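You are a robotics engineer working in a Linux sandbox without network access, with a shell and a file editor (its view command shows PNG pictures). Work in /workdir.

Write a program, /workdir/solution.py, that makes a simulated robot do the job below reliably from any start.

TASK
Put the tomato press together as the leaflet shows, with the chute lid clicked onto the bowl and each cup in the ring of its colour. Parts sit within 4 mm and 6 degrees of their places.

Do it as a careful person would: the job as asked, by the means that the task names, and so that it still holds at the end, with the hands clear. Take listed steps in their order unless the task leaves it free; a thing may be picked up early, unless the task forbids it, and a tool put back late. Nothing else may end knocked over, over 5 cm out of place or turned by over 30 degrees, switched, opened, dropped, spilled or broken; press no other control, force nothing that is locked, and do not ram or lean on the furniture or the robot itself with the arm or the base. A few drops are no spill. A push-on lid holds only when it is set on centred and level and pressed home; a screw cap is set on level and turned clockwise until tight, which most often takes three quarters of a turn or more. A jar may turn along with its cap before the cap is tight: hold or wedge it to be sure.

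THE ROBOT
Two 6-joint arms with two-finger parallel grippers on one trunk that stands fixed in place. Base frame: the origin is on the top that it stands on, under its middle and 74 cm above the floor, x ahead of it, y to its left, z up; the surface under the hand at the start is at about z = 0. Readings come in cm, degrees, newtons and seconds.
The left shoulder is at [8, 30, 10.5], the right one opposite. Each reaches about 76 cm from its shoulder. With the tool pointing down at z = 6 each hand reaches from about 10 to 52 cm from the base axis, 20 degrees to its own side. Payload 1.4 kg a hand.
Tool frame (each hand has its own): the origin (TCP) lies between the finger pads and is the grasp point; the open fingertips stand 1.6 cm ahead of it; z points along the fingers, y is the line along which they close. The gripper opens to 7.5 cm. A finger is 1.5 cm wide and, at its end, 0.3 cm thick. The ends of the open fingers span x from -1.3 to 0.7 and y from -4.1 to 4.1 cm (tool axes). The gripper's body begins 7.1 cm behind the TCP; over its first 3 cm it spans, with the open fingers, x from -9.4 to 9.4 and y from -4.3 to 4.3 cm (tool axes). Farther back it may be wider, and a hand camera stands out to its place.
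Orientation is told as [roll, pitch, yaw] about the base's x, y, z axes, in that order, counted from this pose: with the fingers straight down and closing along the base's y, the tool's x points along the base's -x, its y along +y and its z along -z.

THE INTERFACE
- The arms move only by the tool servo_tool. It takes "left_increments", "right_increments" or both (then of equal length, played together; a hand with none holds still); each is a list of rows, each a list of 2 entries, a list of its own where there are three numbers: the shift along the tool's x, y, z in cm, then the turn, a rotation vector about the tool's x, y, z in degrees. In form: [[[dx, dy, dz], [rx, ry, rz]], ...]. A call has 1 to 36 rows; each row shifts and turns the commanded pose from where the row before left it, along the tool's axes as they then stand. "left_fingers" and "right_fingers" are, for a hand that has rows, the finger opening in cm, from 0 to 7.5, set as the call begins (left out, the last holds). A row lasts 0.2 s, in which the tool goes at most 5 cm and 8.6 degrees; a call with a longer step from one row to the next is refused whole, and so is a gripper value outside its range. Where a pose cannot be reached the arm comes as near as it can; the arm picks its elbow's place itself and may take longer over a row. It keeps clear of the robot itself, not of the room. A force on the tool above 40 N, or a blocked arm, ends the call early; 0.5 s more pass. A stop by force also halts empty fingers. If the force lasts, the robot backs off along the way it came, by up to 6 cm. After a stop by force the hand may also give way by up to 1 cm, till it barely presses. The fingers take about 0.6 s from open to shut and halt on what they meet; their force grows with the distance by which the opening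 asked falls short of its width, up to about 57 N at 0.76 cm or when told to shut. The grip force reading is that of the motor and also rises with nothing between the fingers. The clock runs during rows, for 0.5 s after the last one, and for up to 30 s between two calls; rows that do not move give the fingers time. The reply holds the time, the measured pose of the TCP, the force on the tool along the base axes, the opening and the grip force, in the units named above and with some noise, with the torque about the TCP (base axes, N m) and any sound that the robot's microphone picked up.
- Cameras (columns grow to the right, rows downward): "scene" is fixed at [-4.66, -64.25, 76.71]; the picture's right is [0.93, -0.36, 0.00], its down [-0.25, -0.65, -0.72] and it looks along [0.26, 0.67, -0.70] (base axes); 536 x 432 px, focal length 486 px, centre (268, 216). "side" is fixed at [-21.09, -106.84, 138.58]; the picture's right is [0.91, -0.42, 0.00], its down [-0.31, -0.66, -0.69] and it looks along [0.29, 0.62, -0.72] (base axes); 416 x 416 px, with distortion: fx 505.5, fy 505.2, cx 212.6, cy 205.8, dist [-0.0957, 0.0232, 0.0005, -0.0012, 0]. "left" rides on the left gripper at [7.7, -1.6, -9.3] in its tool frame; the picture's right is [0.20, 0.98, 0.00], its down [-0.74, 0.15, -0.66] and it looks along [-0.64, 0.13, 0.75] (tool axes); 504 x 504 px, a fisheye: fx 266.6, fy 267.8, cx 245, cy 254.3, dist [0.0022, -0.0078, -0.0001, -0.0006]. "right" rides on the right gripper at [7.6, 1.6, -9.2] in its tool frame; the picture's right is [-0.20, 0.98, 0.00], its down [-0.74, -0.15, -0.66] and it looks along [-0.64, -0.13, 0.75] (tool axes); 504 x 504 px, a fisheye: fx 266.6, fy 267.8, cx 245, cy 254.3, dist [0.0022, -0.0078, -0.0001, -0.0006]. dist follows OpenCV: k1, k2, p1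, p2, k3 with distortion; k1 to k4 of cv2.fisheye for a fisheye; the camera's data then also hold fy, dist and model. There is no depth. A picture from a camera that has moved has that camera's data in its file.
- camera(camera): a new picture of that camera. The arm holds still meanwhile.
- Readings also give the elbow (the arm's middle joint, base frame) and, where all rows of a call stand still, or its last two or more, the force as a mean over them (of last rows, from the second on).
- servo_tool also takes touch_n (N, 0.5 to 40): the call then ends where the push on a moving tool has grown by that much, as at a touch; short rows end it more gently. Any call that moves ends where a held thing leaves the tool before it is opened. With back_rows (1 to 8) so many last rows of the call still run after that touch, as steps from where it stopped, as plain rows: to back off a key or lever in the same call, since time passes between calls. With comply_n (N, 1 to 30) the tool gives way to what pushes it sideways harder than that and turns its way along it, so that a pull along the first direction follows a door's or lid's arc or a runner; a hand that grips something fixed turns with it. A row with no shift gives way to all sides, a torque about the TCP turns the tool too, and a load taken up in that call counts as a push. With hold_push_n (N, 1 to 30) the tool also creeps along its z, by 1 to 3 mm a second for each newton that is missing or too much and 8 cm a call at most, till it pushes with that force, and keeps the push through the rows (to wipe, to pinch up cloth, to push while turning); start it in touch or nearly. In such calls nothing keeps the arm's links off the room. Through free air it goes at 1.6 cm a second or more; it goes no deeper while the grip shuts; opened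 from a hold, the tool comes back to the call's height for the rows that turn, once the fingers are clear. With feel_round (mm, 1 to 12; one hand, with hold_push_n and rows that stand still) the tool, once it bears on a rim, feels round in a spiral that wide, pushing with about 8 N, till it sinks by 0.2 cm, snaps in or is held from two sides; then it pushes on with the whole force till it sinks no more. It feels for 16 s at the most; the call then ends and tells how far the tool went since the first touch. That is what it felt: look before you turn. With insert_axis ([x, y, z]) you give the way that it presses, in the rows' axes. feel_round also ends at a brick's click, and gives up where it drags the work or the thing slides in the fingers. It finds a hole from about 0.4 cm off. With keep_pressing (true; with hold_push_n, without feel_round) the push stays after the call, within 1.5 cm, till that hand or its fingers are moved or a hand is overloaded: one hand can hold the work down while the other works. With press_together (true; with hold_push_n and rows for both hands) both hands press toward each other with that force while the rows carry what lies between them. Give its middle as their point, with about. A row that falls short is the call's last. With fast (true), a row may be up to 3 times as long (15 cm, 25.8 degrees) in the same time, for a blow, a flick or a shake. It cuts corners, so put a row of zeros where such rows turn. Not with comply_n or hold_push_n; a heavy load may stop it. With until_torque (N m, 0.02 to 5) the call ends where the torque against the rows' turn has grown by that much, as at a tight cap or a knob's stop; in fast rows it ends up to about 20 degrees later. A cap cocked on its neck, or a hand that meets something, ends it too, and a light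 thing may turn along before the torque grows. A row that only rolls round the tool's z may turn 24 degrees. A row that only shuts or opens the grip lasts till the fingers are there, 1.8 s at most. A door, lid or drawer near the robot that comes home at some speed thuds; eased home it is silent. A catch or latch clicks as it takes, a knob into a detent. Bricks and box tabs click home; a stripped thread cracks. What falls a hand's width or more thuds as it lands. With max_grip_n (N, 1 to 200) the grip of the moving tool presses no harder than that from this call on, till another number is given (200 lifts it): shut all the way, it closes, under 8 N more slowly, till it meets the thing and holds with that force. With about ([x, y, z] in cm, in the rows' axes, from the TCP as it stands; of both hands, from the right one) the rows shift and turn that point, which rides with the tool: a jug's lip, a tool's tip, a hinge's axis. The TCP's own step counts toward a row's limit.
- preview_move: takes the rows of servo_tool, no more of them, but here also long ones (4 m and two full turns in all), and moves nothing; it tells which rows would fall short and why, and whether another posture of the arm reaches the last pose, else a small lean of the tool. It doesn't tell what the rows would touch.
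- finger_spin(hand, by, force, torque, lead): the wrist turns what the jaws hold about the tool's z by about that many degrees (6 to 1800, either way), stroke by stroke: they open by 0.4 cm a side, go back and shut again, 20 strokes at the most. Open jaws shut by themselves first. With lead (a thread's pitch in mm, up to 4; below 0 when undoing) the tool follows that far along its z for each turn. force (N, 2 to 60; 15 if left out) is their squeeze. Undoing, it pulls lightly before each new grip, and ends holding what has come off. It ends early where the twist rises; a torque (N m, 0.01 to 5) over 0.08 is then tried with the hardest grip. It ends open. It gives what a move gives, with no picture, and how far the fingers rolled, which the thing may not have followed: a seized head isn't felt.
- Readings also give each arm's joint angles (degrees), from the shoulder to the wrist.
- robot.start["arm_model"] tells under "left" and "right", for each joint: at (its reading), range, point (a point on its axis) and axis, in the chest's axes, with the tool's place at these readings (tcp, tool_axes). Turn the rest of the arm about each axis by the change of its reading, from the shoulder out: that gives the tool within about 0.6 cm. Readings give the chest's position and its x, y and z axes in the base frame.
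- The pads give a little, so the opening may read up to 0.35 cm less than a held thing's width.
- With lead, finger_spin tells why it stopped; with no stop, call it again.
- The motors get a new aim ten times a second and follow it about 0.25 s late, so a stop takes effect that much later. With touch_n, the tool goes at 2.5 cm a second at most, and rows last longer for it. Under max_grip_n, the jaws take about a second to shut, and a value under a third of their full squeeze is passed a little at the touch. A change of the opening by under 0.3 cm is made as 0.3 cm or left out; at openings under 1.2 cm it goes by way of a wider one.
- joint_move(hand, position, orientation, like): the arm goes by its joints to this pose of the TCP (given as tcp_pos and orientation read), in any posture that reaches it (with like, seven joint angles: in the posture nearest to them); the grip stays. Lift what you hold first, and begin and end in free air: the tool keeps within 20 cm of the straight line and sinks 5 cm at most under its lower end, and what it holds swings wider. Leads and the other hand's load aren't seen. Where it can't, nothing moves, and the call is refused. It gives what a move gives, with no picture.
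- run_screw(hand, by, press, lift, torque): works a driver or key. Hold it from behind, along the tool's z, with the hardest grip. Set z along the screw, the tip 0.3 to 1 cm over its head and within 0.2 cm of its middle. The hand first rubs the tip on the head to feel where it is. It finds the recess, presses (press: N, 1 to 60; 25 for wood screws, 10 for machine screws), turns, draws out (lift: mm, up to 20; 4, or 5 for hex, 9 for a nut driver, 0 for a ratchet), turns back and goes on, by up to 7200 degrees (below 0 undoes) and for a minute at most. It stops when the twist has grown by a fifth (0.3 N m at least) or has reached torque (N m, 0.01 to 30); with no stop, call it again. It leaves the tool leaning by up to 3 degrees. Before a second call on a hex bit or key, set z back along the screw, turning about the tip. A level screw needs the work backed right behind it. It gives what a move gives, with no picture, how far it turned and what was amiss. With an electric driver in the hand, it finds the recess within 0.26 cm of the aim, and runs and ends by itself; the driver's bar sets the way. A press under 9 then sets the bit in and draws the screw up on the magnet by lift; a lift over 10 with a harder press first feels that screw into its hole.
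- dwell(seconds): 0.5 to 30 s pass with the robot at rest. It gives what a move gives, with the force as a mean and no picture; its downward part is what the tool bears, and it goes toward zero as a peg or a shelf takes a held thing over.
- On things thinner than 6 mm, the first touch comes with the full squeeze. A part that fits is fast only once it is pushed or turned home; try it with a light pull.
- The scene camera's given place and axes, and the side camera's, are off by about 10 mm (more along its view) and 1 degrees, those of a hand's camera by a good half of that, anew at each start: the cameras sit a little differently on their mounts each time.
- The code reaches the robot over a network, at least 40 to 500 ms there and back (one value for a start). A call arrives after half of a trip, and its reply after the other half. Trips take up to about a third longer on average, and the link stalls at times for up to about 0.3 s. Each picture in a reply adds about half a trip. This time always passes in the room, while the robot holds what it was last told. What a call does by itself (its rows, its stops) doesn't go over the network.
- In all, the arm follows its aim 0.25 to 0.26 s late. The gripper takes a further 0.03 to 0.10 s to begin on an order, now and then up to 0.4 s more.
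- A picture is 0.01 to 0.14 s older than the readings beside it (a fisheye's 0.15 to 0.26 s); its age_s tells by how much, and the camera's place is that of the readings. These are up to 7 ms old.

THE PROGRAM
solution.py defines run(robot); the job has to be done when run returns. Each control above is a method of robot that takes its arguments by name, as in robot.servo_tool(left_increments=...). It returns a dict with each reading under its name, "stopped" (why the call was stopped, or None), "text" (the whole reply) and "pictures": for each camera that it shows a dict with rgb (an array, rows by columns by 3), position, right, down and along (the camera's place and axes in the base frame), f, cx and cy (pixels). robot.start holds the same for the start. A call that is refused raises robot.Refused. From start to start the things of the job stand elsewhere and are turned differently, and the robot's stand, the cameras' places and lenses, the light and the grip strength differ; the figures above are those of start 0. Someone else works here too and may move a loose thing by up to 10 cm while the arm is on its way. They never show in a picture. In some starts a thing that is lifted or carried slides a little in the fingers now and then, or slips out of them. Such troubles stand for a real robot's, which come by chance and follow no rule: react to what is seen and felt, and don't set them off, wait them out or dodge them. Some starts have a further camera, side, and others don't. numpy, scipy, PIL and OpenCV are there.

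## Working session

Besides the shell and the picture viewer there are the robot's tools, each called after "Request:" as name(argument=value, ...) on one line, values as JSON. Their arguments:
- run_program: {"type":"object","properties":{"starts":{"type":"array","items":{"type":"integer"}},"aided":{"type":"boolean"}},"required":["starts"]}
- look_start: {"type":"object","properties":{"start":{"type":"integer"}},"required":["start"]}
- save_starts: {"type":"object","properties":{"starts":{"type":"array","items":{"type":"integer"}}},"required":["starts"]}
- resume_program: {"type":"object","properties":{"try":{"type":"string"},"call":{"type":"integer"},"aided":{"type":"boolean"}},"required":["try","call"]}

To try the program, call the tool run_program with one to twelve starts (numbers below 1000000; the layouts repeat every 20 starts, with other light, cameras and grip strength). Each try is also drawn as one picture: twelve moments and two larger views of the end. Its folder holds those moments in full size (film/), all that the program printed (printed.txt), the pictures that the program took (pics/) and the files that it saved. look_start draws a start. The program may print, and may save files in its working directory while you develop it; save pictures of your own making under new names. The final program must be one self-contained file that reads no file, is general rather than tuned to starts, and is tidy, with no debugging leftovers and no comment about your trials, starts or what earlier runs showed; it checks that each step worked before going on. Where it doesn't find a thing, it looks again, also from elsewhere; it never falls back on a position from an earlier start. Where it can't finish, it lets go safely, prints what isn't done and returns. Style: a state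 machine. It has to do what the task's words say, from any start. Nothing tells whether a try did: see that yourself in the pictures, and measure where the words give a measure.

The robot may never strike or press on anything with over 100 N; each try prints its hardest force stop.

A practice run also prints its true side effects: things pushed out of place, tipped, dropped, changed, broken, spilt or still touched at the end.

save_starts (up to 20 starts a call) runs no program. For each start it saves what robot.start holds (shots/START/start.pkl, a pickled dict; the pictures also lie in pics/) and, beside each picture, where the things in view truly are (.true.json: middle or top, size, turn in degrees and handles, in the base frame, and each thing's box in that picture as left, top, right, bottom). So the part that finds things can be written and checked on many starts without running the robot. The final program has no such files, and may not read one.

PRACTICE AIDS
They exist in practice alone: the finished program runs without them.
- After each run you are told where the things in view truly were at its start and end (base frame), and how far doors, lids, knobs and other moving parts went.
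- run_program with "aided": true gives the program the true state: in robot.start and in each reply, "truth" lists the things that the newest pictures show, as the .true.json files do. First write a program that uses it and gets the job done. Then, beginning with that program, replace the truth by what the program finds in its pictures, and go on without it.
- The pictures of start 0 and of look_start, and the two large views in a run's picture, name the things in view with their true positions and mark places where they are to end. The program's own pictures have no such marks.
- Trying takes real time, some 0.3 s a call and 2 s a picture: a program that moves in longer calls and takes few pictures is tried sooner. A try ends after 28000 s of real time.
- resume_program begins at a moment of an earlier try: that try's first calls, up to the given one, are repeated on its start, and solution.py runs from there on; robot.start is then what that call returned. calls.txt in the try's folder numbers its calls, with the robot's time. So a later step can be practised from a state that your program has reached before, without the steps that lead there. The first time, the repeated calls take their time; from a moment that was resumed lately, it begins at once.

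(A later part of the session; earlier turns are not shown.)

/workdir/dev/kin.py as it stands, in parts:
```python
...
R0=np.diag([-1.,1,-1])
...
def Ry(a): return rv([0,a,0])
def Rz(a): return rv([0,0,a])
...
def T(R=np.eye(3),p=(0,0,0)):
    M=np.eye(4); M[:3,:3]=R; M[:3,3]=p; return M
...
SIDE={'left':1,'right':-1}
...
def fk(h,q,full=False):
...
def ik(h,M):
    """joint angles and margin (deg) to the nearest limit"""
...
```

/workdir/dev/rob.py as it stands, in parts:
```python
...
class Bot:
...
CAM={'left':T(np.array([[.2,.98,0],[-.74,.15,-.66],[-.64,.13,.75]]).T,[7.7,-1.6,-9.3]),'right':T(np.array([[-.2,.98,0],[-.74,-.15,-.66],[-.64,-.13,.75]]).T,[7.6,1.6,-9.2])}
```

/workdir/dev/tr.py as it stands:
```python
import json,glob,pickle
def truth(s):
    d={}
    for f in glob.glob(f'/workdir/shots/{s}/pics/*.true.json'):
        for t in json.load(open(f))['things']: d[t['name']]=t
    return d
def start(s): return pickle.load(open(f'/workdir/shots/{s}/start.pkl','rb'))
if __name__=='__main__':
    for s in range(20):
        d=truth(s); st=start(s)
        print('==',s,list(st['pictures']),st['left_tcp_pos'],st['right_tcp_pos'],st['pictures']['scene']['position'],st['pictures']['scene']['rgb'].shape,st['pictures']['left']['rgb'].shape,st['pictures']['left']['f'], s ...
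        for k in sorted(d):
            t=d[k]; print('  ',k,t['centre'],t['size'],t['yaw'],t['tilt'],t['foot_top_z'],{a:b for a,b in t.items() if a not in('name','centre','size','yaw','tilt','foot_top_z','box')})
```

Request:
run_program(starts=[12])

```text
start 12: the program ran to its end; ended at 28 s after 29 calls; force stops 0; side effects: none; picture: runs/003_start12/film.png
truly, at the start (base frame, cm): tomato press base middle [27.0, 18.9, 7.5], turned -87.0 degrees; green skin cup middle [29.2, -3.6, 3.9], turned -137.0 degrees; red sauce cup middle [31.8, -15.5, 3.9], turned -77.0 degrees; press bowl middle [37.6, 55.9, 3.5], turned -86.0 degrees; shaft seal middle [23.9, 40.0, 1.0], turned 170.0 degrees; wiper cage middle [35.4, 40.8, 3.6], turned -23.0 degrees; sieve basket middle [22.6, 56.5, 4.2], turned -86.0 degrees; press auger middle [29.5, -24.5, 4.1], turned -82.0 degrees; feed funnel middle [46.2, -23.6, 2.2], turned -5.0 degrees; tomato pusher middle [21.1, 47.5, 4.4], turned -78.0 degrees; chute lid middle [42.6, -7.3, 4.7], turned 5.0 degrees; white drying tray middle [36.6, -13.4, 0.6], turned -82.0 degrees; press leaflet middle [60.4, 20.6, 13.3], turned -86.0 degrees; green drying tray middle [31.9, 48.3, 0.6], turned -86.0 degrees
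truly, at the end (base frame, cm): tomato press base middle [27.0, 18.9, 7.5], turned -87.0 degrees; green skin cup middle [29.2, -3.6, 3.9], turned -137.0 degrees; red sauce cup middle [31.8, -15.5, 3.9], turned -77.0 degrees; press bowl middle [37.6, 55.9, 3.5], turned -86.0 degrees; shaft seal middle [23.9, 40.0, 1.0], turned 170.0 degrees; wiper cage middle [35.4, 40.8, 3.6], turned -23.0 degrees; sieve basket middle [22.6, 56.5, 4.2], turned -86.0 degrees; press auger middle [29.5, -24.5, 4.1], turned -82.0 degrees; feed funnel middle [46.2, -23.6, 2.2], turned -5.0 degrees; tomato pusher middle [21.1, 47.5, 4.4], turned -78.0 degrees; chute lid middle [42.6, -7.3, 4.7], turned 5.0 degrees; press leaflet middle [60.4, 20.6, 13.3], turned -86.0 degrees; white drying tray middle [36.6, -13.4, 0.6], turned -82.0 degrees
1.91] err [-0.8  -0.24 -0.08] [ 0.6   0.87 -0.82] F [-6.8, 1.5, -4.0] q [5.3, 18.6, 0.0, 62.2, 35.1, 92.5, 0.6] []
(array([16.99, 25.25, 53.13, 36.98, 99.44,  4.45]), 24.37321174480669)
left t 11.7 goal [60. 16. 31.] [  0.   -65.    -6.57] err [-0.23 -0.16  0.83] [ 0.   -1.31 -0.87] F [-6.8, 1.8, -5.6] q [17.1, 24.2, 0.0, 53.6, 36.2, 98.9, 3.8] []
(array([ 26.67,  37.77,  32.6 ,  45.53, 104.63,   6.99]), 3.837967967339498)
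left t 13.4 goal [60.  7. 31.] [  0.   -65.   -10.49] err [-0.38 -0.2   0.84] [-0.49 -1.03 -0.95] F [-8.6, 4.1, -7.0] q [26.8, 36.0, 0.0, 34.6, 44.1, 103.9, 6.6] []
(array([ 26.99,  36.63,  42.06,  50.43, 102.62,  10.07]), 13.29837725299285)
left t 15.1 goal [57.5  7.  24. ] [  0.  -52.  -10.9] err [0.25 0.08 0.39] [ 0.34 -1.39  0.3 ] F [0.6, -0.1, -0.6] q [27.1, 36.0, 0.0, 43.2, 48.8, 103.5, 9.6] []
(array([17.22, 25.56, 59.73, 43.17, 98.16,  6.43]), 30.964248592108966)
left t 16.8 goal [57.5 16.  24. ] [ -0.   -52.    -6.84] err [ 0.19  0.03 -0.94] [0.21 1.28 0.92] F [7.5, -2.1, 4.4] q [17.3, 26.9, 0.0, 59.2, 43.9, 98.8, 7.2] []
(array([ 5.06, 20.44, 67.15, 40.46, 92.42,  1.89]), 38.387884849161495)
left t 18.7 goal [57.5 26.  24. ] [  0.   -52.    -1.99] err [ 0.12  0.17 -1.07] [-0.02  1.7   0.81] F [8.3, -0.5, 4.8] q [5.0, 21.8, 0.0, 66.6, 41.4, 92.9, 2.5] []
(array([-6.31, 20.69, 66.8 , 40.58, 86.98, -2.36]), 38.03670964160595)
left t 20.4 goal [57.5 35.  24. ] [  0.   -52.     2.48] err [-0.13  0.25 -1.09] [-0.47  1.68  0.95] F [4.7, 1.1, 1.0] q [-6.5, 21.4, 0.0, 67.3, 41.1, 87.5, -1.6] []
(array([-6.43, 23.96, 72.04, 48.06, 87.77, -3.07]), np.float64(39.94100823608556))
left t 22.1 goal [54. 35. 16.] [  0.   -36.     2.65] err [0.37 0.06 1.11] [-0.28 -2.22  0.55] F [-0.7, -0.1, 1.0] q [-6.6, 23.0, 0.0, 71.8, 47.0, 87.6, -2.5] []
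(array([ 5.16, 23.71, 72.41, 47.93, 91.78,  2.46]), np.float64(40.07374563783571))
left t 23.8 goal [54. 26. 16.] [ -0.   -36.    -2.12] err [ 0.07 -0.08  0.39] [-0.2  -0.99 -0.9 ] F [-0.4, 0.4, 0.4] q [5.0, 23.0, 0.0, 73.0, 47.0, 91.0, 1.7] []
(array([17.53, 28.85, 64.78, 50.81, 96.01,  8.33]), 36.023566796437485)
left t 25.7 goal [54. 16. 16.] [  0.   -36.    -7.27] err [-0.17 -0.21  0.51] [-0.34 -0.76 -0.71] F [-7.3, 3.1, -4.3] q [17.7, 27.8, 0.0, 65.5, 50.2, 95.7, 8.0] []
(array([27.44, 39.6 , 47.43, 58.03, 99.27, 12.98]), 18.664651560391)
left t 27.5 goal [54.  7. 16.] [ -0.   -36.   -11.54] err [-0.13 -0.31  0.66] [-0.71 -0.67 -0.88] F [-5.7, 3.8, -3.0] q [27.6, 38.7, 0.0, 47.7, 57.6, 98.6, 12.6] []
```

```bash
cd /workdir/runs/003_start12; ls . pics film; head -c 2500 printed.txt; head -5 calls.txt
```

```text
.:
calls.txt
film
film.png
pics
printed.txt
snap001_left.pkl
snap002_left.pkl
snap003_left.pkl
snap004_left.pkl
snap005_left.pkl
snap006_left.pkl
snap007_left.pkl
snap008_left.pkl
snap009_left.pkl
snap010_left.pkl
snap011_left.pkl
snap012_left.pkl
snap013_left.pkl
solution.py

film:
00_0s.png
01_6s.png
02_6s.png
03_12s.png
04_12s.png
05_17s.png
06_17s.png
07_22s.png
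08_22s.png
09_27s.png
10_27s.png
11_28s.png

pics:
000_left.json
000_left.png
000_right.json
000_right.png
000_scene.json
000_scene.png
000_side.json
000_side.png
006_left.json
006_left.png
008_left.json
008_left.png
010_left.json
010_left.png
013_left.json
013_left.png
015_left.json
015_left.png
017_left.json
017_left.png
020_left.json
020_left.png
022_left.json
022_left.png
024_left.json
024_left.png
027_left.json
027_left.png
029_left.json
029_left.png
031_left.json
031_left.png
034_left.json
034_left.png
/workdir/runs/003_start12
left t 2.0 goal [42. 32. 21.] [  0. -25.   0.] err [-0.32 -0.1  -0.62] [0.27 2.   0.42] F [2.5, -1.0, 0.4] q [-3.1, 9.5, 0.0, 76.5, 71.0, 89.2, -2.6] []
left t 3.2 goal [42. 32. 21.] [  0. -25.   0.] err [-0.27 -0.07 -0.6 ] [0.18 1.8  0.48] F [2.9, -1.2, 0.6] q [-3.2, 9.5, 0.0, 76.5, 70.8, 89.1, -2.6] []
left t 4.4 goal [42. 32. 21.] [  0. -25.   0.] err [-0.27 -0.06 -0.59] [0.18 1.8  0.48] F [3.5, -0.8, 1.2] q [-3.2, 9.5, 0.0, 76.5, 70.8, 89.1, -2.6] []
left t 5.6 goal [42. 32. 21.] [  0. -25.   0.] err [-0.27 -0.06 -0.59] [0.18 1.8  0.48] F [2.9, -0.7, 0.2] q [-3.2, 9.5, 0.0, 76.5, 70.8, 89.1, -2.6] []
t: 5.6
left_tcp_pos: [41.73, 31.94, 20.41]
left_orientation: [0.2, -23.2, 0.4]
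left_force: [2.9, -0.7, 0.2]
left_mean force: [2.91, -0.99, 1.24]
left_ft_torque: [0.04, 0.11, 0.1]
left_gripper_width: 7.5
left_grasp_force: 0.1
left_joint angles: [-3.2, 9.5, 0.0, 76.5, 70.8, 89.1, -2.6]
left_elbow: [12.3, 30.41, 36.5]
right_tcp_pos: [39.82, -29.47, 12.16]
right_orientation: [0.7, 1.2, -0.3]
right_force: [0.2, -0.2, -0.3]
right_mean force: [0.2, 0.14, 0.09]
right_ft_torque: [0.0, 0.0, -0.01]
right_gripper_width: 7.5
right_grasp_force: 0.1
right_joint angles: [0.4, 26.0, 0.0, 73.5, 81.7, 89.3, 0.7]
right_elbow: [19.62, -29.91, 34.19]
left joints allow a turn about the tool's z of: [120.0, -120.0]
chest position: [-0.01, 0.0, 10.5]
chest axes: [[1.0, 0.0, 0.0], [0.0, 1.0, 0.0], [0.0, 0.0, 1.0]]
head pan, tilt: [17.4, 51.2]
dict_keys(['stopped', 'text', 't', 'left_tcp_pos', 'left_orientation', 'left_force', 'left_mean force', 'left_ft_torque', 'left_gripper_width', 'left_grasp_force', 'left_joint angles', 'left_elbow', 'right_tcp_pos', 'right_orientation', 'right_force', 'right_mean force', 'right_ft_torque', 'right_gripper_width', 'right_grasp_force', 'right_joint angles', 'right_elbow', "left joints allow a turn about the tool's z of", 'chest position', 'chest axes', 'head pan, tilt', 'pictures'])
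taken dict_keys(['stopped', 'text', 'taken', 'pictures'])
(array([-6.23, 20.23, 60.48, 34.34, 86.52, -1.63]), 31.72094054461334)
left t 8.1 goal [60. 35. 31.] [  0.   -65.     2.38] err [-0.89 -0.22 -0.11] [ 0.62  0.92 -0.23] F [-5.6, -1.8, -4.1] q [-5.9, 18.6, 0.0, 62.2, 35.1, 86.9, -2.2] []
(array([ 4.99, 19.97, 60.84, 34.22, 92.79,  1.3 ]), 32.07971513275712)
left t 9.8 goal [60. 26. 31.] [ -0.   -65.    -1.91] err [-0.8  -0.24 -0.08] [ 0.6   0.87 -0.82] F [-6.8, 1.5, -4.0] q [5.3, 18.6, 0.0, 62.2, 35.1, 92.5, 0.6] []
(array([16.99, 25.25,1 2.0 s servo_tool
2 3.2 s servo_tool
3 4.4 s servo_tool
4 5.6 s servo_tool
5 5.7 s camera
```

```bash
cd /workdir; cat > dev/cam.py <<'E'
import sys; sys.path.insert(0,'/workdir/dev')
from kin import *
import cv2, pickle, glob
def campose(p): return T(np.array([p['right'],p['down'],p['along']]).T,p['position'])
def proj_c(p,X):
    X=np.asarray(X,float); x,y,z=X[...,0],X[...,1],X[...,2]
    fy=p.get('fy',p['f'])
    if p.get('model')=='fisheye':
        r=np.hypot(x,y)+1e-12; t=np.arctan2(r,z); k=p['dist']; t2=t*t
        s=t*(1+t2*(k[0]+t2*(k[1]+t2*(k[2]+t2*k[3]))))/r
        return np.stack([p['cx']+p['f']*x*s,p['cy']+fy*y*s],-1)
    a=x/z;b=y/z
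    if 'dist' in p:
        k=p['dist']; r2=a*a+b*b; g=1+r2*(k[0]+r2*(k[1]+r2*k[4]))
        a,b=a*g+2*k[2]*a*b+k[3]*(r2+2*a*a),b*g+k[2]*(r2+2*b*b)+2*k[3]*a*b
    return np.stack([p['cx']+p['f']*a,p['cy']+fy*b],-1)
def proj(p,X,C=None):
    C=campose(p) if C is None else C
    return proj_c(p,(np.asarray(X,float)-C[:3,3])@C[:3,:3])
def rect(p,o,u,v,w,h,s,C=None):
    """plane patch with origin o, axes u (right), v (down), size w x h cm at s px/cm"""
    a,b=np.meshgrid(np.arange(int(w*s))/s,np.arange(int(h*s))/s)
    X=np.asarray(o)+a[...,None]*u+b[...,None]*v
    uv=proj(p,X,C).astype(np.float32)
    return cv2.remap(p['rgb'][:,:,::-1],uv[...,0],uv[...,1],cv2.INTER_CUBIC)
def load(f):
    d=pickle.load(open(f,'rb')); return list(d['pictures'].values())[0]
def grid(ims,n):
    ims=list(ims)
    while len(ims)%n: ims.append(np.zeros_like(ims[0]))
    return np.vstack([np.hstack(ims[i:i+n]) for i in range(0,len(ims),n)])
E
python3 -c "
import sys; sys.path.insert(0,'dev')
from cam import *
fs=sorted(glob.glob('runs/003_start12/snap*.pkl'))[1:]
cv2.imwrite('out/a.png',grid([load(f)['rgb'][::-1,::-1,::-1] for f in fs],4))
"
```

```text
(no output)
```

View /workdir/out/a.png

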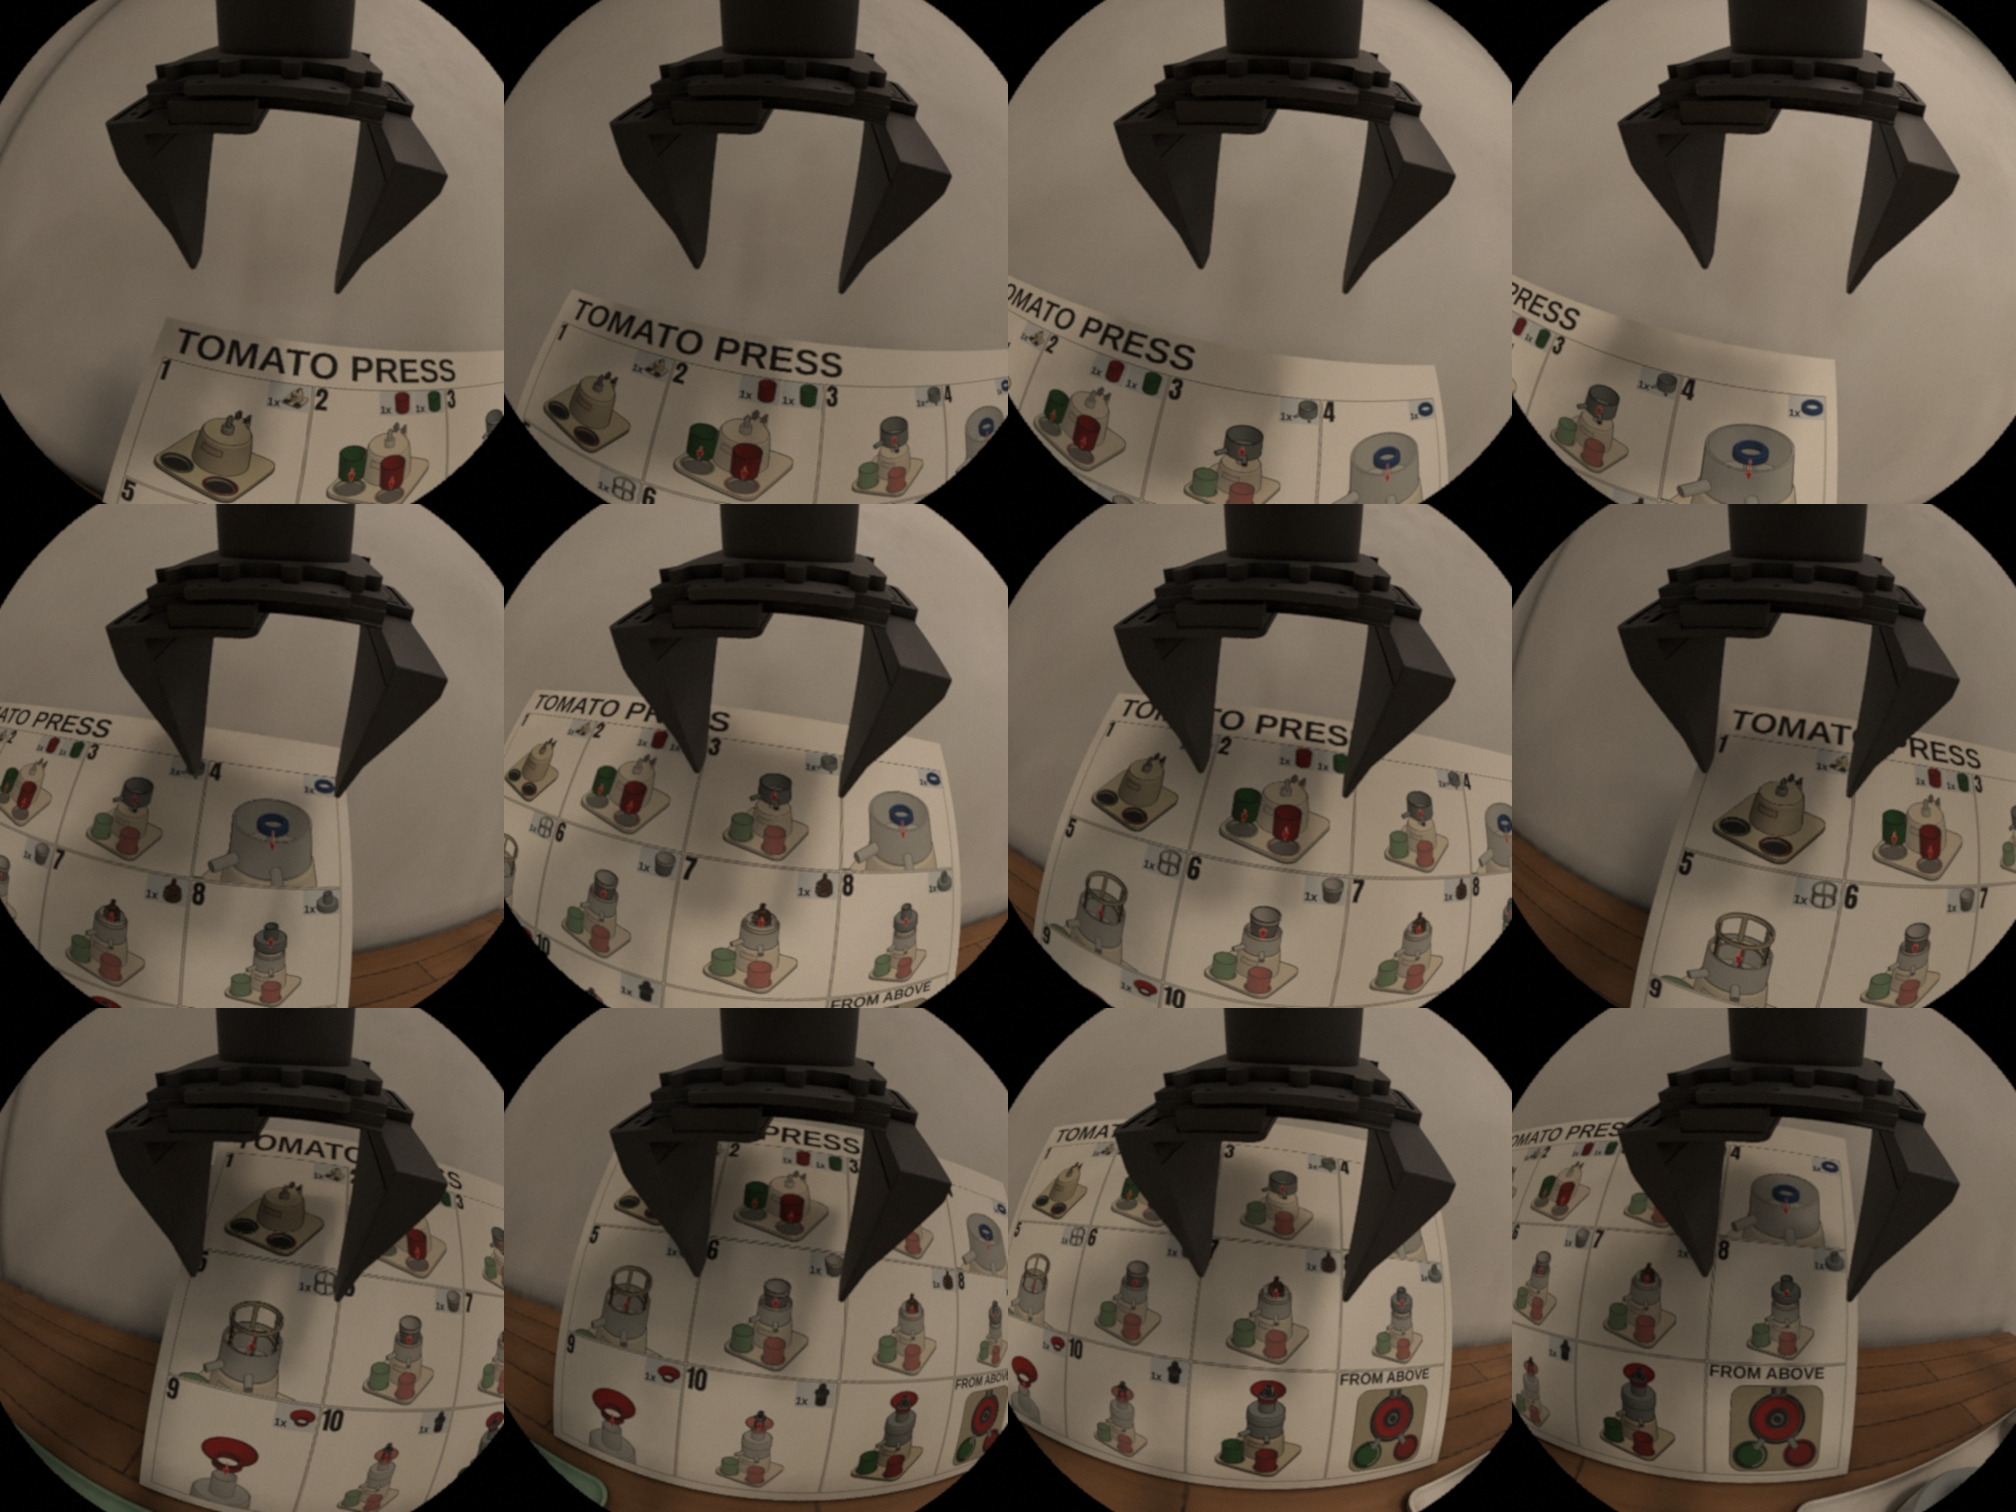

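```bash
cd /workdir; python3 -c "
import sys; sys.path.insert(0,'dev')
from cam import *
fs=sorted(glob.glob('runs/003_start12/snap*.pkl'))[1:]
I=grid([load(f)['rgb'][::-1,::-1,::-1] for f in fs],4)
def c(x,y,r=60):
    a=I[y-r:y+r,x-r:x+r].astype(float); a=np.clip(a/np.percentile(a,95)*235,0,255).astype(np.uint8)
    return cv2.resize(a,(400,400),interpolation=cv2.INTER_CUBIC)
cv2.imwrite('out/a.png',grid([c(1770,815),c(1242,460,43),c(265,835),c(1740,955),c(1262,945,50),c(762,945,50),c(1785,1305,50),c(232,1460,50),c(1262,1425,55),c(1778,1425,55)],5))
"
```

```text
(no output)
```

View /workdir/out/a.png

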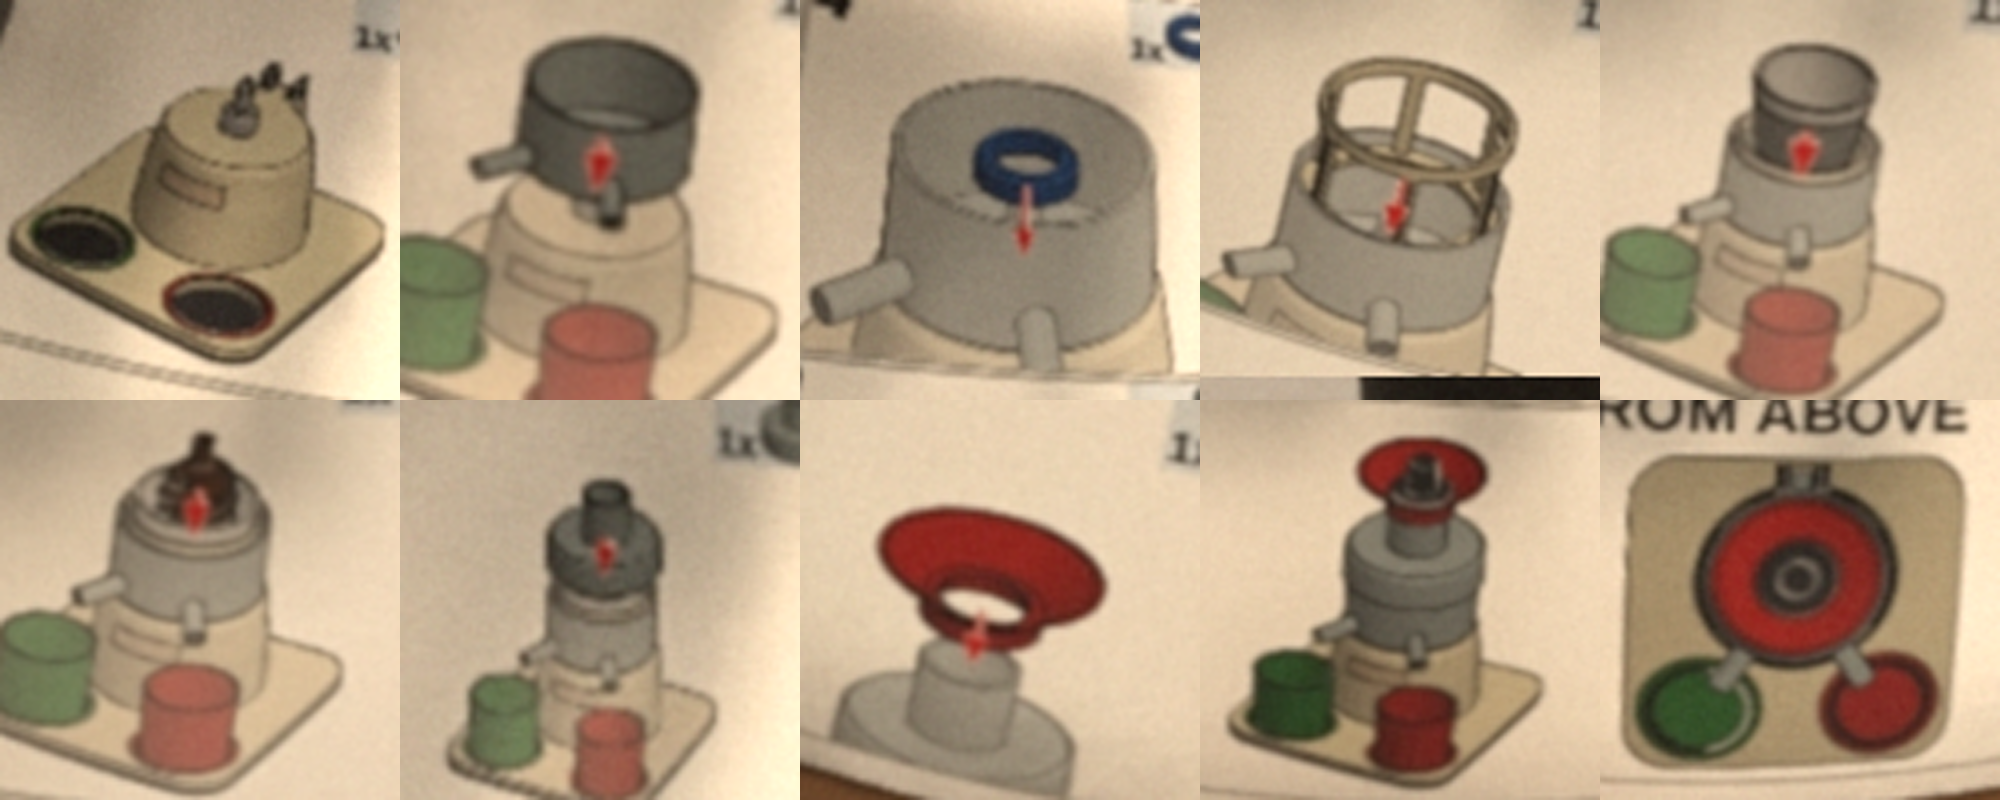

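```bash
cd /workdir; python3 -c "
import sys; sys.path.insert(0,'dev')
from cam import *
from tr import *
ims=[]
for s in range(20):
    st=start(s)
    a=np.hstack([st['pictures'][h]['rgb'][:330,:,::-1] for h in ('left','right')])
    a=cv2.resize(a,None,fx=.48,fy=.48,interpolation=cv2.INTER_AREA); cv2.putText(a,str(s),(2,18),0,.6,(0,255,255),1); ims.append(a)
    o=[]
    for h in ('left','right'):
        g=st['pictures'][h]['rgb'].astype(np.float32).mean(2)
        m=cv2.GaussianBlur(g,(0,0),3)+10
        gm=np.hypot(cv2.Sobel(g,5,1,0),cv2.Sobel(g,5,0,1))/8/m
        o+=[g[60:300,100:400].mean(),np.percentile(gm[200:400,120:400],99.5),np.median(np.abs(cv2.Laplacian(g,5))[100:400,100:400])]
    p=st['pictures']['left']; q=st['pictures']['right']
    print(s,np.array(o),p['cx'],p['cy'],p['dist'][:2]*1000,q['cx'],st['pictures']['scene']['f'],st['pictures']['side']['position'])
cv2.imwrite('out/a.png',grid(ims,4))
"
```

```text
0 [71.88  0.4   2.33 95.45  0.46  2.33] 245.0 254.3 [ 2.2 -7.8] 245.0 486.3 [ -21.09 -106.84  138.58]
1 [ 81.28   0.37   3.33 120.55   0.44   4.  ] 245.0 254.3 [ 2.2 -7.8] 245.0 567.4 [-10.93  17.98 108.48]
2 [67.95  0.29  5.   86.61  0.32  4.  ] 245.0 254.3 [ 2.2 -7.8] 245.0 593.5 [-12.02  40.93  97.55]
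3 [ 88.59   0.5    2.33 104.83   0.42   2.33] 245.0 254.3 [ 2.2 -7.8] 245.0 373.3 [-15.69  26.38 143.88]
4 [ 82.64   0.44   2.33 101.96   0.35   3.  ] 245.0 254.3 [ 2.2 -7.8] 245.0 593.5 [  4.71 -63.52  83.68]
5 [72.07  0.5   5.   84.15  0.31  2.  ] 245.0 254.3 [ 2.2 -7.8] 245.0 448.8 [ 63.79 -50.82  80.43]
6 [50.23  0.34  3.67 69.    0.31  3.  ] 245.0 254.3 [ 2.2 -7.8] 245.0 421.2 [ -3.41 -33.89  96.09]
7 [71.9   0.41  3.   91.02  0.37  1.67] 245.0 254.3 [ 2.2 -7.8] 245.0 394.4 [-28.07 -73.53 157.09]
8 [99.33  0.34  2.   92.89  0.23  2.67] 245.0 254.3 [ 2.2 -7.8] 245.0 224.0 [57.17 66.97 95.93]
9 [79.09  0.36  2.67 80.08  0.36  1.67] 245.0 254.3 [ 2.2 -7.8] 245.0 389.5 [-15.58   2.13 142.01]
10 [67.23  0.36  4.   76.96  0.46  2.67] 245.0 254.3 [ 2.2 -7.8] 245.0 405.7 [ -16.84 -167.46  105.62]
11 [ 82.21   0.44   2.   115.64   0.32   4.67] 245.0 254.3 [ 2.2 -7.8] 245.0 593.5 [25.02 65.43 95.04]
12 [63.52  0.36  2.33 81.82  0.31  1.67] 245.0 254.3 [ 2.2 -7.8] 245.0 277.1 [  56.52 -117.5   120.89]
13 [81.19  0.32  3.   96.93  0.43  3.33] 245.0 254.3 [ 2.2 -7.8] 245.0 464.8 [-30.15  66.09  74.66]
14 [64.19  0.39  4.   91.96  0.43  2.  ] 245.0 254.3 [ 2.2 -7.8] 245.0 406.4 [ -1.05   7.19 108.91]
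15 [89.5   0.45  2.67 81.07  0.39  2.  ] 245.0 254.3 [ 2.2 -7.8] 245.0 244.1 [46.25 68.58 98.19]
16 [55.85  0.29  3.   77.53  0.4   2.33] 245.0 254.3 [ 2.2 -7.8] 245.0 578.1 [ -34.76 -125.13  148.24]
17 [78.07  0.46  3.33 84.43  0.39  4.67] 245.0 254.3 [ 2.2 -7.8] 245.0 366.7 [-19.75 -77.39 157.04]
18 [58.25  0.34  2.33 84.7   0.4   3.67] 245.0 254.3 [ 2.2 -7.8] 245.0 528.8 [-19.3   69.16  88.59]
19 [93.48  0.46  5.67 97.87  0.43  4.33] 245.0 254.3 [ 2.2 -7.8] 245.0 382.6 [-20.55   6.36 141.83]
```

View /workdir/out/a.png

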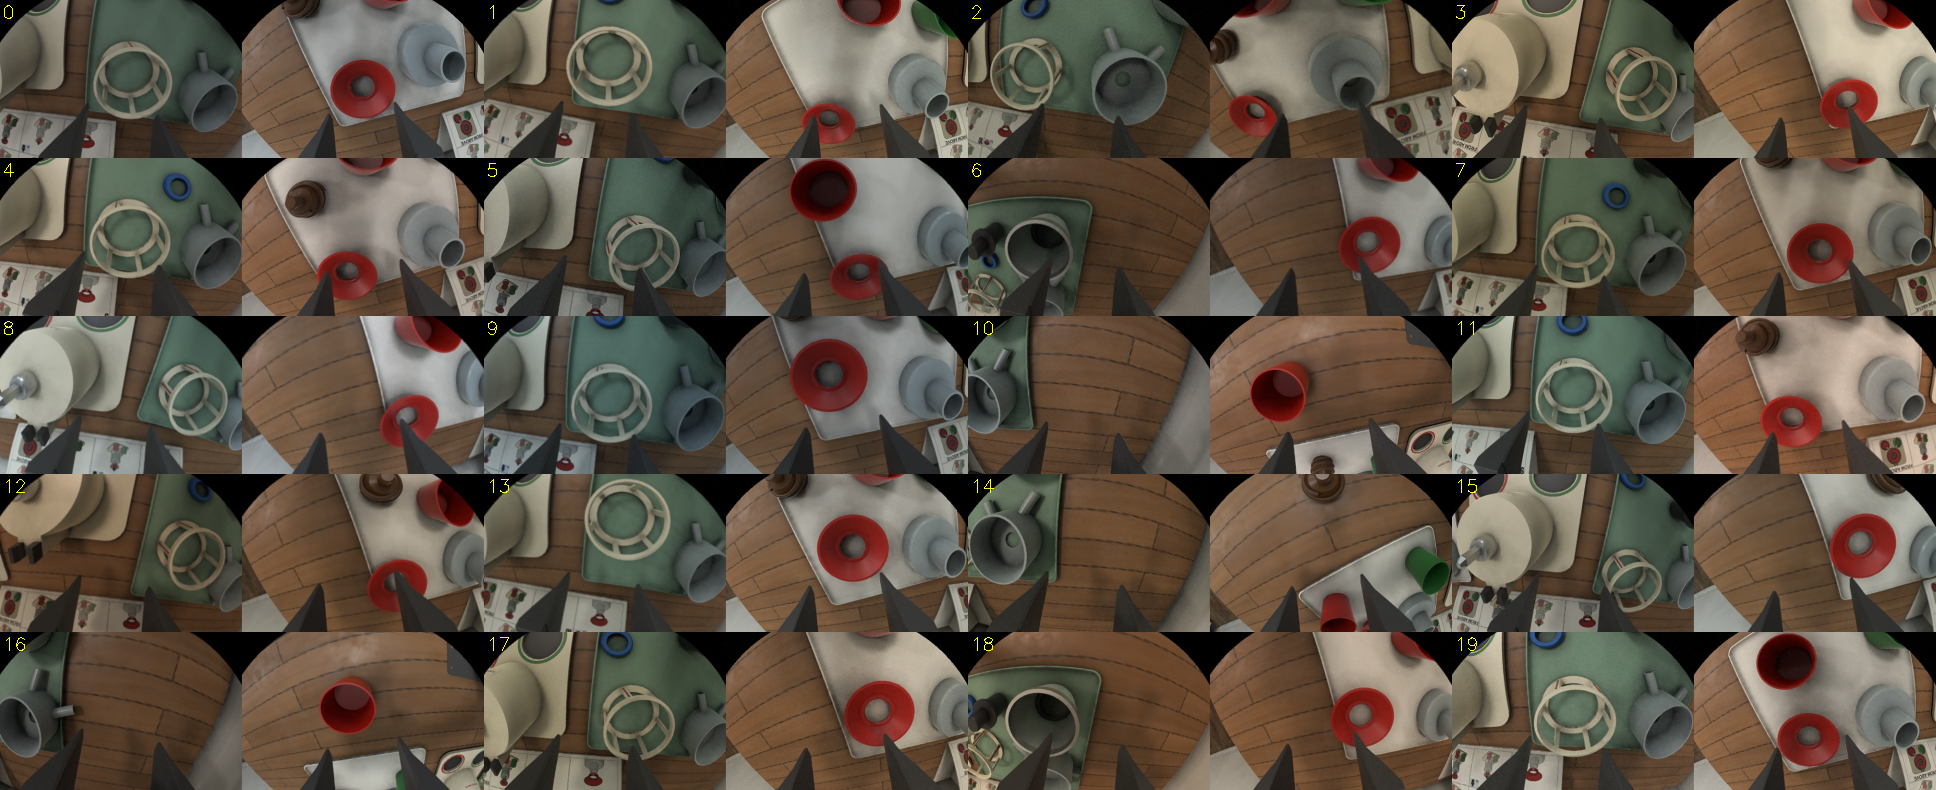

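```bash
cd /workdir; cat >> dev/rob.py <<'E'
from tr import truth
def cyls(tr):
    out=[]
    for k,t in tr.items():
        if 'tray' in k or 'leaflet' in k: continue
        c=t['centre']
        if 'base' in k: out+=[(c[0]+3,c[1],8,15),(c[0]+9,c[1],3,15),(c[0],c[1],14,2)]
        else: out.append((c[0],c[1],max(t['size'][:2])/2,t['foot_top_z'][1]))
    return np.array(out)
def spheres(h,M):
    s=SIDE[h]
    S=np.array([[-.3,4,.6,1],[-.3,-4,.6,1],[-1,4.8,-2,1.6],[-1,-4.8,-2,1.6],[-2.5,5.5,-5,2.5],[-2.5,-5.5,-5,2.5],[-4.4,0,-9,5],[-4.4,0,-14,4],[7.7,-1.6*s,-9.8,2.2],[3,-s,-11,1.5]])
    return np.hstack([S[:,:3]@M[:3,:3].T+M[:3,3],S[:,3:]])
def clear(h,M,C):
    S=spheres(h,M)
    dr=np.hypot(S[:,None,0]-C[:,0],S[:,None,1]-C[:,1])-C[:,2]; dz=S[:,None,2]-C[:,3]
    d=np.where((dr>0)&(dz>0),np.hypot(dr,dz),np.maximum(dr,dz))-S[:,3:]
    leaf=np.where(S[:,2]<30,(50+S[:,2]*.5-S[:,0])*.89-S[:,3],9)
    return min(d.min(),(S[:,2]-S[:,3]-1.2).min(),leaf.min())
def view(h,X,dist,elev,C,az=None,n=3000,rng=np.random.default_rng(0)):
    X=np.asarray(X,float); best=None
    a0=np.degrees(np.arctan2(X[1]-30*SIDE[h],X[0]-6))
    for i in range(n):
        a=(a0+rng.uniform(-70,70)) if az is None else az+rng.uniform(-25,25)
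        e=elev+rng.normal()*8; d=dist*np.exp(abs(rng.normal())*.25); off=rng.uniform(8,35)
        v=Rz(a)@Ry(e-90)@[0,0,-1]
        R=Rz(a)@Ry(-(90-e+off-41))@Rz(rng.normal()*10)@R0
        M=T(R,X-d*v-R@CAM[h][:3,3])
        cost=abs(e-elev)/8+(d/dist-1)*6+abs(off-22)/15+(0 if az is None else abs(a-az)/25)
        if best is not None and cost>best[0]: continue
        if ik(h,M)[1]>5 and clear(h,M,C)>2: best=(cost,M,e,d,a)
    return best
def jpath(h,A,B,n=None):
    qa,qb=ik(h,A)[0],ik(h,B)[0]
    n=n or max(2,int(np.abs(qa-qb).max()/3.5)+1)
    return [fk(h,qa+(qb-qa)*t) for t in np.linspace(0,1,n+1)[1:]]
def up(h,M):
    q=ik(h,M)[0]; return fk(h,[q[0],0,70,55,90,0])
def go(b,h,B,C,fingers=None):
    A=b.cmd[h]
    for way in ([B],[up(h,A),B],[up(h,B),B],[up(h,A),up(h,B),B]):
        P=[];a=A
        for w in way: P+=jpath(h,a,w); a=w
        if min(clear(h,M,C) for M in P)>1.2: break
    else: print('unsafe',min(clear(h,M,C) for M in P))
    rows=[];a=A
    for M in P: rows+=b.rows(a,M,4.5,8); a=M
    k={} if fingers is None else {h+'_fingers':fingers}
    rows+=[[[0,0,0],[0,0,0]]]*2
    for i in range(0,len(rows),36):
        b.last=b.r.servo_tool(**{h+'_increments':rows[i:i+36]},**k)
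        if b.last['stopped']: print('STOP',b.last['stopped'])
    b.cmd[h]=B
def shot(b,h,tag):
    r=b.r.camera(camera=h); b.n+=1
    d=dict(b.last); d.update(r); d['cmd']=b.cmd[h]; d['hand']=h
    pickle.dump(d,open(f'snap{b.n:03d}_{tag}.pkl','wb'))
E
cat > dev/x1.py <<'E'
import sys; sys.path.insert(0,'/workdir/dev')
from rob import *
def run(robot):
    b=Bot(robot); tr=truth(3); C=cyls(tr)
    for h,names in (('left',['wiper cage','press bowl','sieve basket','tomato pusher','shaft seal','tomato press base']),('right',['feed funnel','chute lid','green skin cup','red sauce cup','press auger','tomato press base'])):
        for nme in names:
            X=np.array(tr[nme]['centre'])
            L=[(11,80,None),(11,50,None),(12,25,None)]
            if 'base' in nme: X=X+[3,0,3]; L=[(13,80,None),(13,50,None),(14,20,None),(24,60,None)] if h=='left' else [(15,50,70),(15,15,80),(22,35,45)]
            for d,e,a in L:
                v=view(h,X,d,e,C,a)
                print(nme,d,e,None if v is None else v[2:])
                if v: go(b,h,v[1],C); shot(b,h,nme.split()[-1])
        go(b,h,up(h,b.cmd[h]),C)
    go(b,'left',T(Rz(-55)@Ry(-50)@R0,[30,8,30]),C)
    for roll in (-90,-45,0,45,90):
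        go(b,'right',T(Rz(35)@Ry(-90)@R0@Rz(roll),[42,-1,31])@T(np.eye(3),[4.4,0,0]),C)
        shot(b,'left','grip')
    go(b,'right',T(Rz(35)@Ry(-90)@R0@Rz(90),[42,-1,31])@T(np.eye(3),[4.4,0,0]),C,0); shot(b,'left','grip')
    go(b,'right',T(Rz(35)@Ry(-90)@R0@Rz(0),[42,-1,31])@T(np.eye(3),[4.4,0,0]),C,0); shot(b,'left','grip')
E
python3 -c "
import sys; sys.path.insert(0,'dev')
from rob import *
M=T(Rz(-55)@Ry(-50)@R0,[30,8,30]); print(ik('left',M),M@CAM['left'])
for roll in (-90,-45,0,45,90):
    B=T(Rz(35)@Ry(-90)@R0@Rz(roll),[42,-1,31])@T(np.eye(3),[4.4,0,0]); a=spheres('left',M);b=spheres('right',B)
    print(ik('right',B),(np.linalg.norm(a[:,None,:3]-b[:,:3],axis=2)-a[:,3:]-b[:,3]).min())
"
```

```text
(array([ 37.16, -13.8 ,  87.02,  58.17,  76.43, -11.69]), np.float64(29.830538052834918)) [[ 0.73  0.11  0.67 21.76]
 [ 0.67  0.11 -0.73 16.97]
 [-0.15  0.99  0.01 30.08]
 [ 0.    0.    0.    1.  ]]
(array([ 41.01,  -9.49, 125.93, -26.45,  96.01, -90.  ]), np.float64(28.0)) 7.655887412422528
(array([ 41.01,  -9.49, 125.93, -26.45,  96.01, -45.  ]), np.float64(49.066097915388724)) 7.655887412422528
(array([ 41.01,  -9.49, 125.93, -26.45,  96.01,  -0.  ]), np.float64(49.06609791538874)) 5.425303312711607
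(array([ 41.01,  -9.49, 125.93, -26.45,  96.01,  45.  ]), np.float64(49.06609791538874)) 4.277328988989849
(array([ 41.01,  -9.49, 125.93, -26.45,  96.01,  90.  ]), np.float64(28.000000000000014)) -0.6886183322814068
```

```bash
cd /workdir; sed -i 's/\[42,-1,31\]/[43,-3.5,30]/g; s/for roll in (-90,-45,0,45,90)/for roll in (90,45,0,-45,-90)/; s/R0@Rz(90),/R0@Rz(-90),/' dev/x1.py; tail -8 dev/x1.py | cut -c1-120
```

```text
                if v: go(b,h,v[1],C); shot(b,h,nme.split()[-1])
        go(b,h,up(h,b.cmd[h]),C)
    go(b,'left',T(Rz(-55)@Ry(-50)@R0,[30,8,30]),C)
    for roll in (90,45,0,-45,-90):
        go(b,'right',T(Rz(35)@Ry(-90)@R0@Rz(roll),[43,-3.5,30])@T(np.eye(3),[4.4,0,0]),C)
        shot(b,'left','grip')
    go(b,'right',T(Rz(35)@Ry(-90)@R0@Rz(-90),[43,-3.5,30])@T(np.eye(3),[4.4,0,0]),C,0); shot(b,'left','grip')
    go(b,'right',T(Rz(35)@Ry(-90)@R0@Rz(0),[43,-3.5,30])@T(np.eye(3),[4.4,0,0]),C,0); shot(b,'left','grip')
```

Request:
run_program(starts=[3])

```text
start 3: the program ran to its end; ended at 284 s after 97 calls; force stops 0; side effects: none; picture: runs/004_start3/film.png
truly, at the start (base frame, cm): tomato press base middle [33.2, 18.8, 7.5], turned -86.0 degrees; green skin cup middle [27.1, -4.9, 3.9], turned -84.0 degrees; red sauce cup middle [27.9, -18.0, 3.9], turned 29.0 degrees; press bowl middle [38.2, 55.5, 3.5], turned -88.0 degrees; shaft seal middle [20.3, 35.6, 1.0], turned -45.0 degrees; wiper cage middle [36.0, 40.2, 3.6], turned -84.0 degrees; sieve basket middle [23.2, 56.6, 4.2], turned -88.0 degrees; press auger middle [11.2, -17.2, 3.7], turned 180.0 degrees; feed funnel middle [44.9, -24.0, 2.2], turned 172.0 degrees; tomato pusher middle [23.5, 46.3, 4.4], turned -88.0 degrees; chute lid middle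 [42.6, -6.0, 4.7], turned -84.0 degrees; white drying tray middle [36.5, -14.0, 0.6], turned -84.0 degrees; press leaflet middle [59.8, 22.6, 13.3], turned -90.0 degrees; green drying tray middle [32.3, 48.1, 0.6], turned -88.0 degrees
truly, at the end (base frame, cm): tomato press base middle [33.2, 18.8, 7.5], turned -86.0 degrees; green skin cup middle [27.1, -4.9, 3.9], turned -84.0 degrees; red sauce cup middle [27.9, -18.0, 3.9], turned 29.0 degrees; press bowl middle [38.2, 55.5, 3.5], turned -88.0 degrees; shaft seal middle [20.3, 35.6, 1.0], turned -45.0 degrees; wiper cage middle [36.0, 40.2, 3.6], turned -84.0 degrees; sieve basket middle [23.2, 56.6, 4.2], turned -88.0 degrees; press auger middle [11.2, -17.2, 3.7], turned 180.0 degrees; feed funnel middle [44.9, -24.0, 2.2], turned 172.0 degrees; tomato pusher middle [23.5, 46.3, 4.4], turned -88.0 degrees; chute lid middle [42.6, -6.0, 4.7], turned -84.0 degrees; press leaflet middle [59.8, 22.6, 13.3], turned -90.0 degrees; white drying tray middle [36.5, -14.0, 0.6], turned -84.0 degrees
haft seal 12 25 (24.666797393446025, np.float64(12.166760030446712), np.float64(33.86413805985128))
tomato press base 13 80 (68.0630103091859, np.float64(16.99556934130141), np.float64(-8.283022502799188))
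tomato press base 13 50 (50.576779051505895, np.float64(15.399797784643624), np.float64(-32.639583776414526))
tomato press base 14 20 (21.353141335898417, np.float64(14.96030495774636), np.float64(-77.60836748156696))
tomato press base 24 60 (54.05149569429385, np.float64(24.00707662296524), np.float64(-8.832913223468697))
feed funnel 11 80 (74.86245537769815, np.float64(15.136415962923422), np.float64(-50.55609055617418))
feed funnel 11 50 (48.357353789335264, np.float64(11.331519204155239), np.float64(-24.5157294967729))
feed funnel 12 25 (24.50829284489673, np.float64(12.106601931809449), np.float64(38.066342905177756))
chute lid 11 80 (61.95696998828686, np.float64(15.962108164181046), np.float64(-8.764747005795243))
chute lid 11 50 (50.00088058205245, np.float64(14.984958503650935), np.float64(76.88192313470667))
chute lid 12 25 (25.0074430627822, np.float64(14.232433169663194), np.float64(96.01321037528164))
green skin cup 11 80 (79.4683575788622, np.float64(12.032693636017639), np.float64(45.673913082251424))
STOP stopped in row 34 (right hand): the arm was blocked (hand on the other arm); the commanded pose is now the measured one
green skin cup 11 50 (50.346448721734546, np.float64(13.415949219728663), np.float64(17.871640538710942))
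green skin cup 12 25 (27.15926707299494, np.float64(12.054690556210899), np.float64(1.4043517946533015))
red sauce cup 11 80 (81.40277458496338, np.float64(11.040089621870578), np.float64(-7.410894058552596))
red sauce cup 11 50 (49.32388717840614, np.float64(13.595094986544183), np.float64(5.284179806861285))
red sauce cup 12 25 (25.991779758131162, np.float64(12.030193109882177), np.float64(46.21823251749629))
press auger 11 80 (78.5884838669496, np.float64(11.12625412035778), np.float64(-1.650857003088234))
unsafe 1.1310726949776573
press auger 11 50 (50.57984908236896, np.float64(11.182691573165378), np.float64(18.97621256564915))
press auger 12 25 (26.237074677715256, np.float64(12.04749782042122), np.float64(75.27606003117675))
tomato press base 15 50 (38.713426599221634, np.float64(16.54525382997982), 67.41226151947797)
tomato press base 15 15 (15.649925710236436, np.float64(15.203237622679737), 82.82594357795429)
tomato press base 22 35 (35.86849485988339, np.float64(22.228383029136864), 45.879574098991554)
```

```bash
cd /workdir; python3 -c "
import sys; sys.path.insert(0,'dev')
from cam import *
fs=sorted(glob.glob('runs/004_start3/snap*.pkl')); print([f[20:-4] for f in fs])
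def im(f): return (255*(load(f)['rgb'][:,:,::-1]/255.)**.8).astype(np.uint8)
cv2.imwrite('out/a.png',grid([im(f)[:330] for f in fs[:20]],4))
cv2.imwrite('out/b.png',grid([im(f)[:330] for f in fs[19:37]],4))
cv2.imwrite('out/c.png',grid([im(f)[:420] for f in fs[37:]],4))
"
```

```text
['001_cage', '002_cage', '003_cage', '004_bowl', '005_bowl', '006_bowl', '007_basket', '008_basket', '009_basket', '010_pusher', '011_pusher', '012_pusher', '013_seal', '014_seal', '015_seal', '016_base', '017_base', '018_base', '019_base', '020_funnel', '021_funnel', '022_funnel', '023_lid', '024_lid', '025_lid', '026_cup', '027_cup', '028_cup', '029_cup', '030_cup', '031_cup', '032_auger', '033_auger', '034_auger', '035_base', '036_base', '037_base', '038_grip', '039_grip', '040_grip', '041_grip', '042_grip', '043_grip', '044_grip']
```

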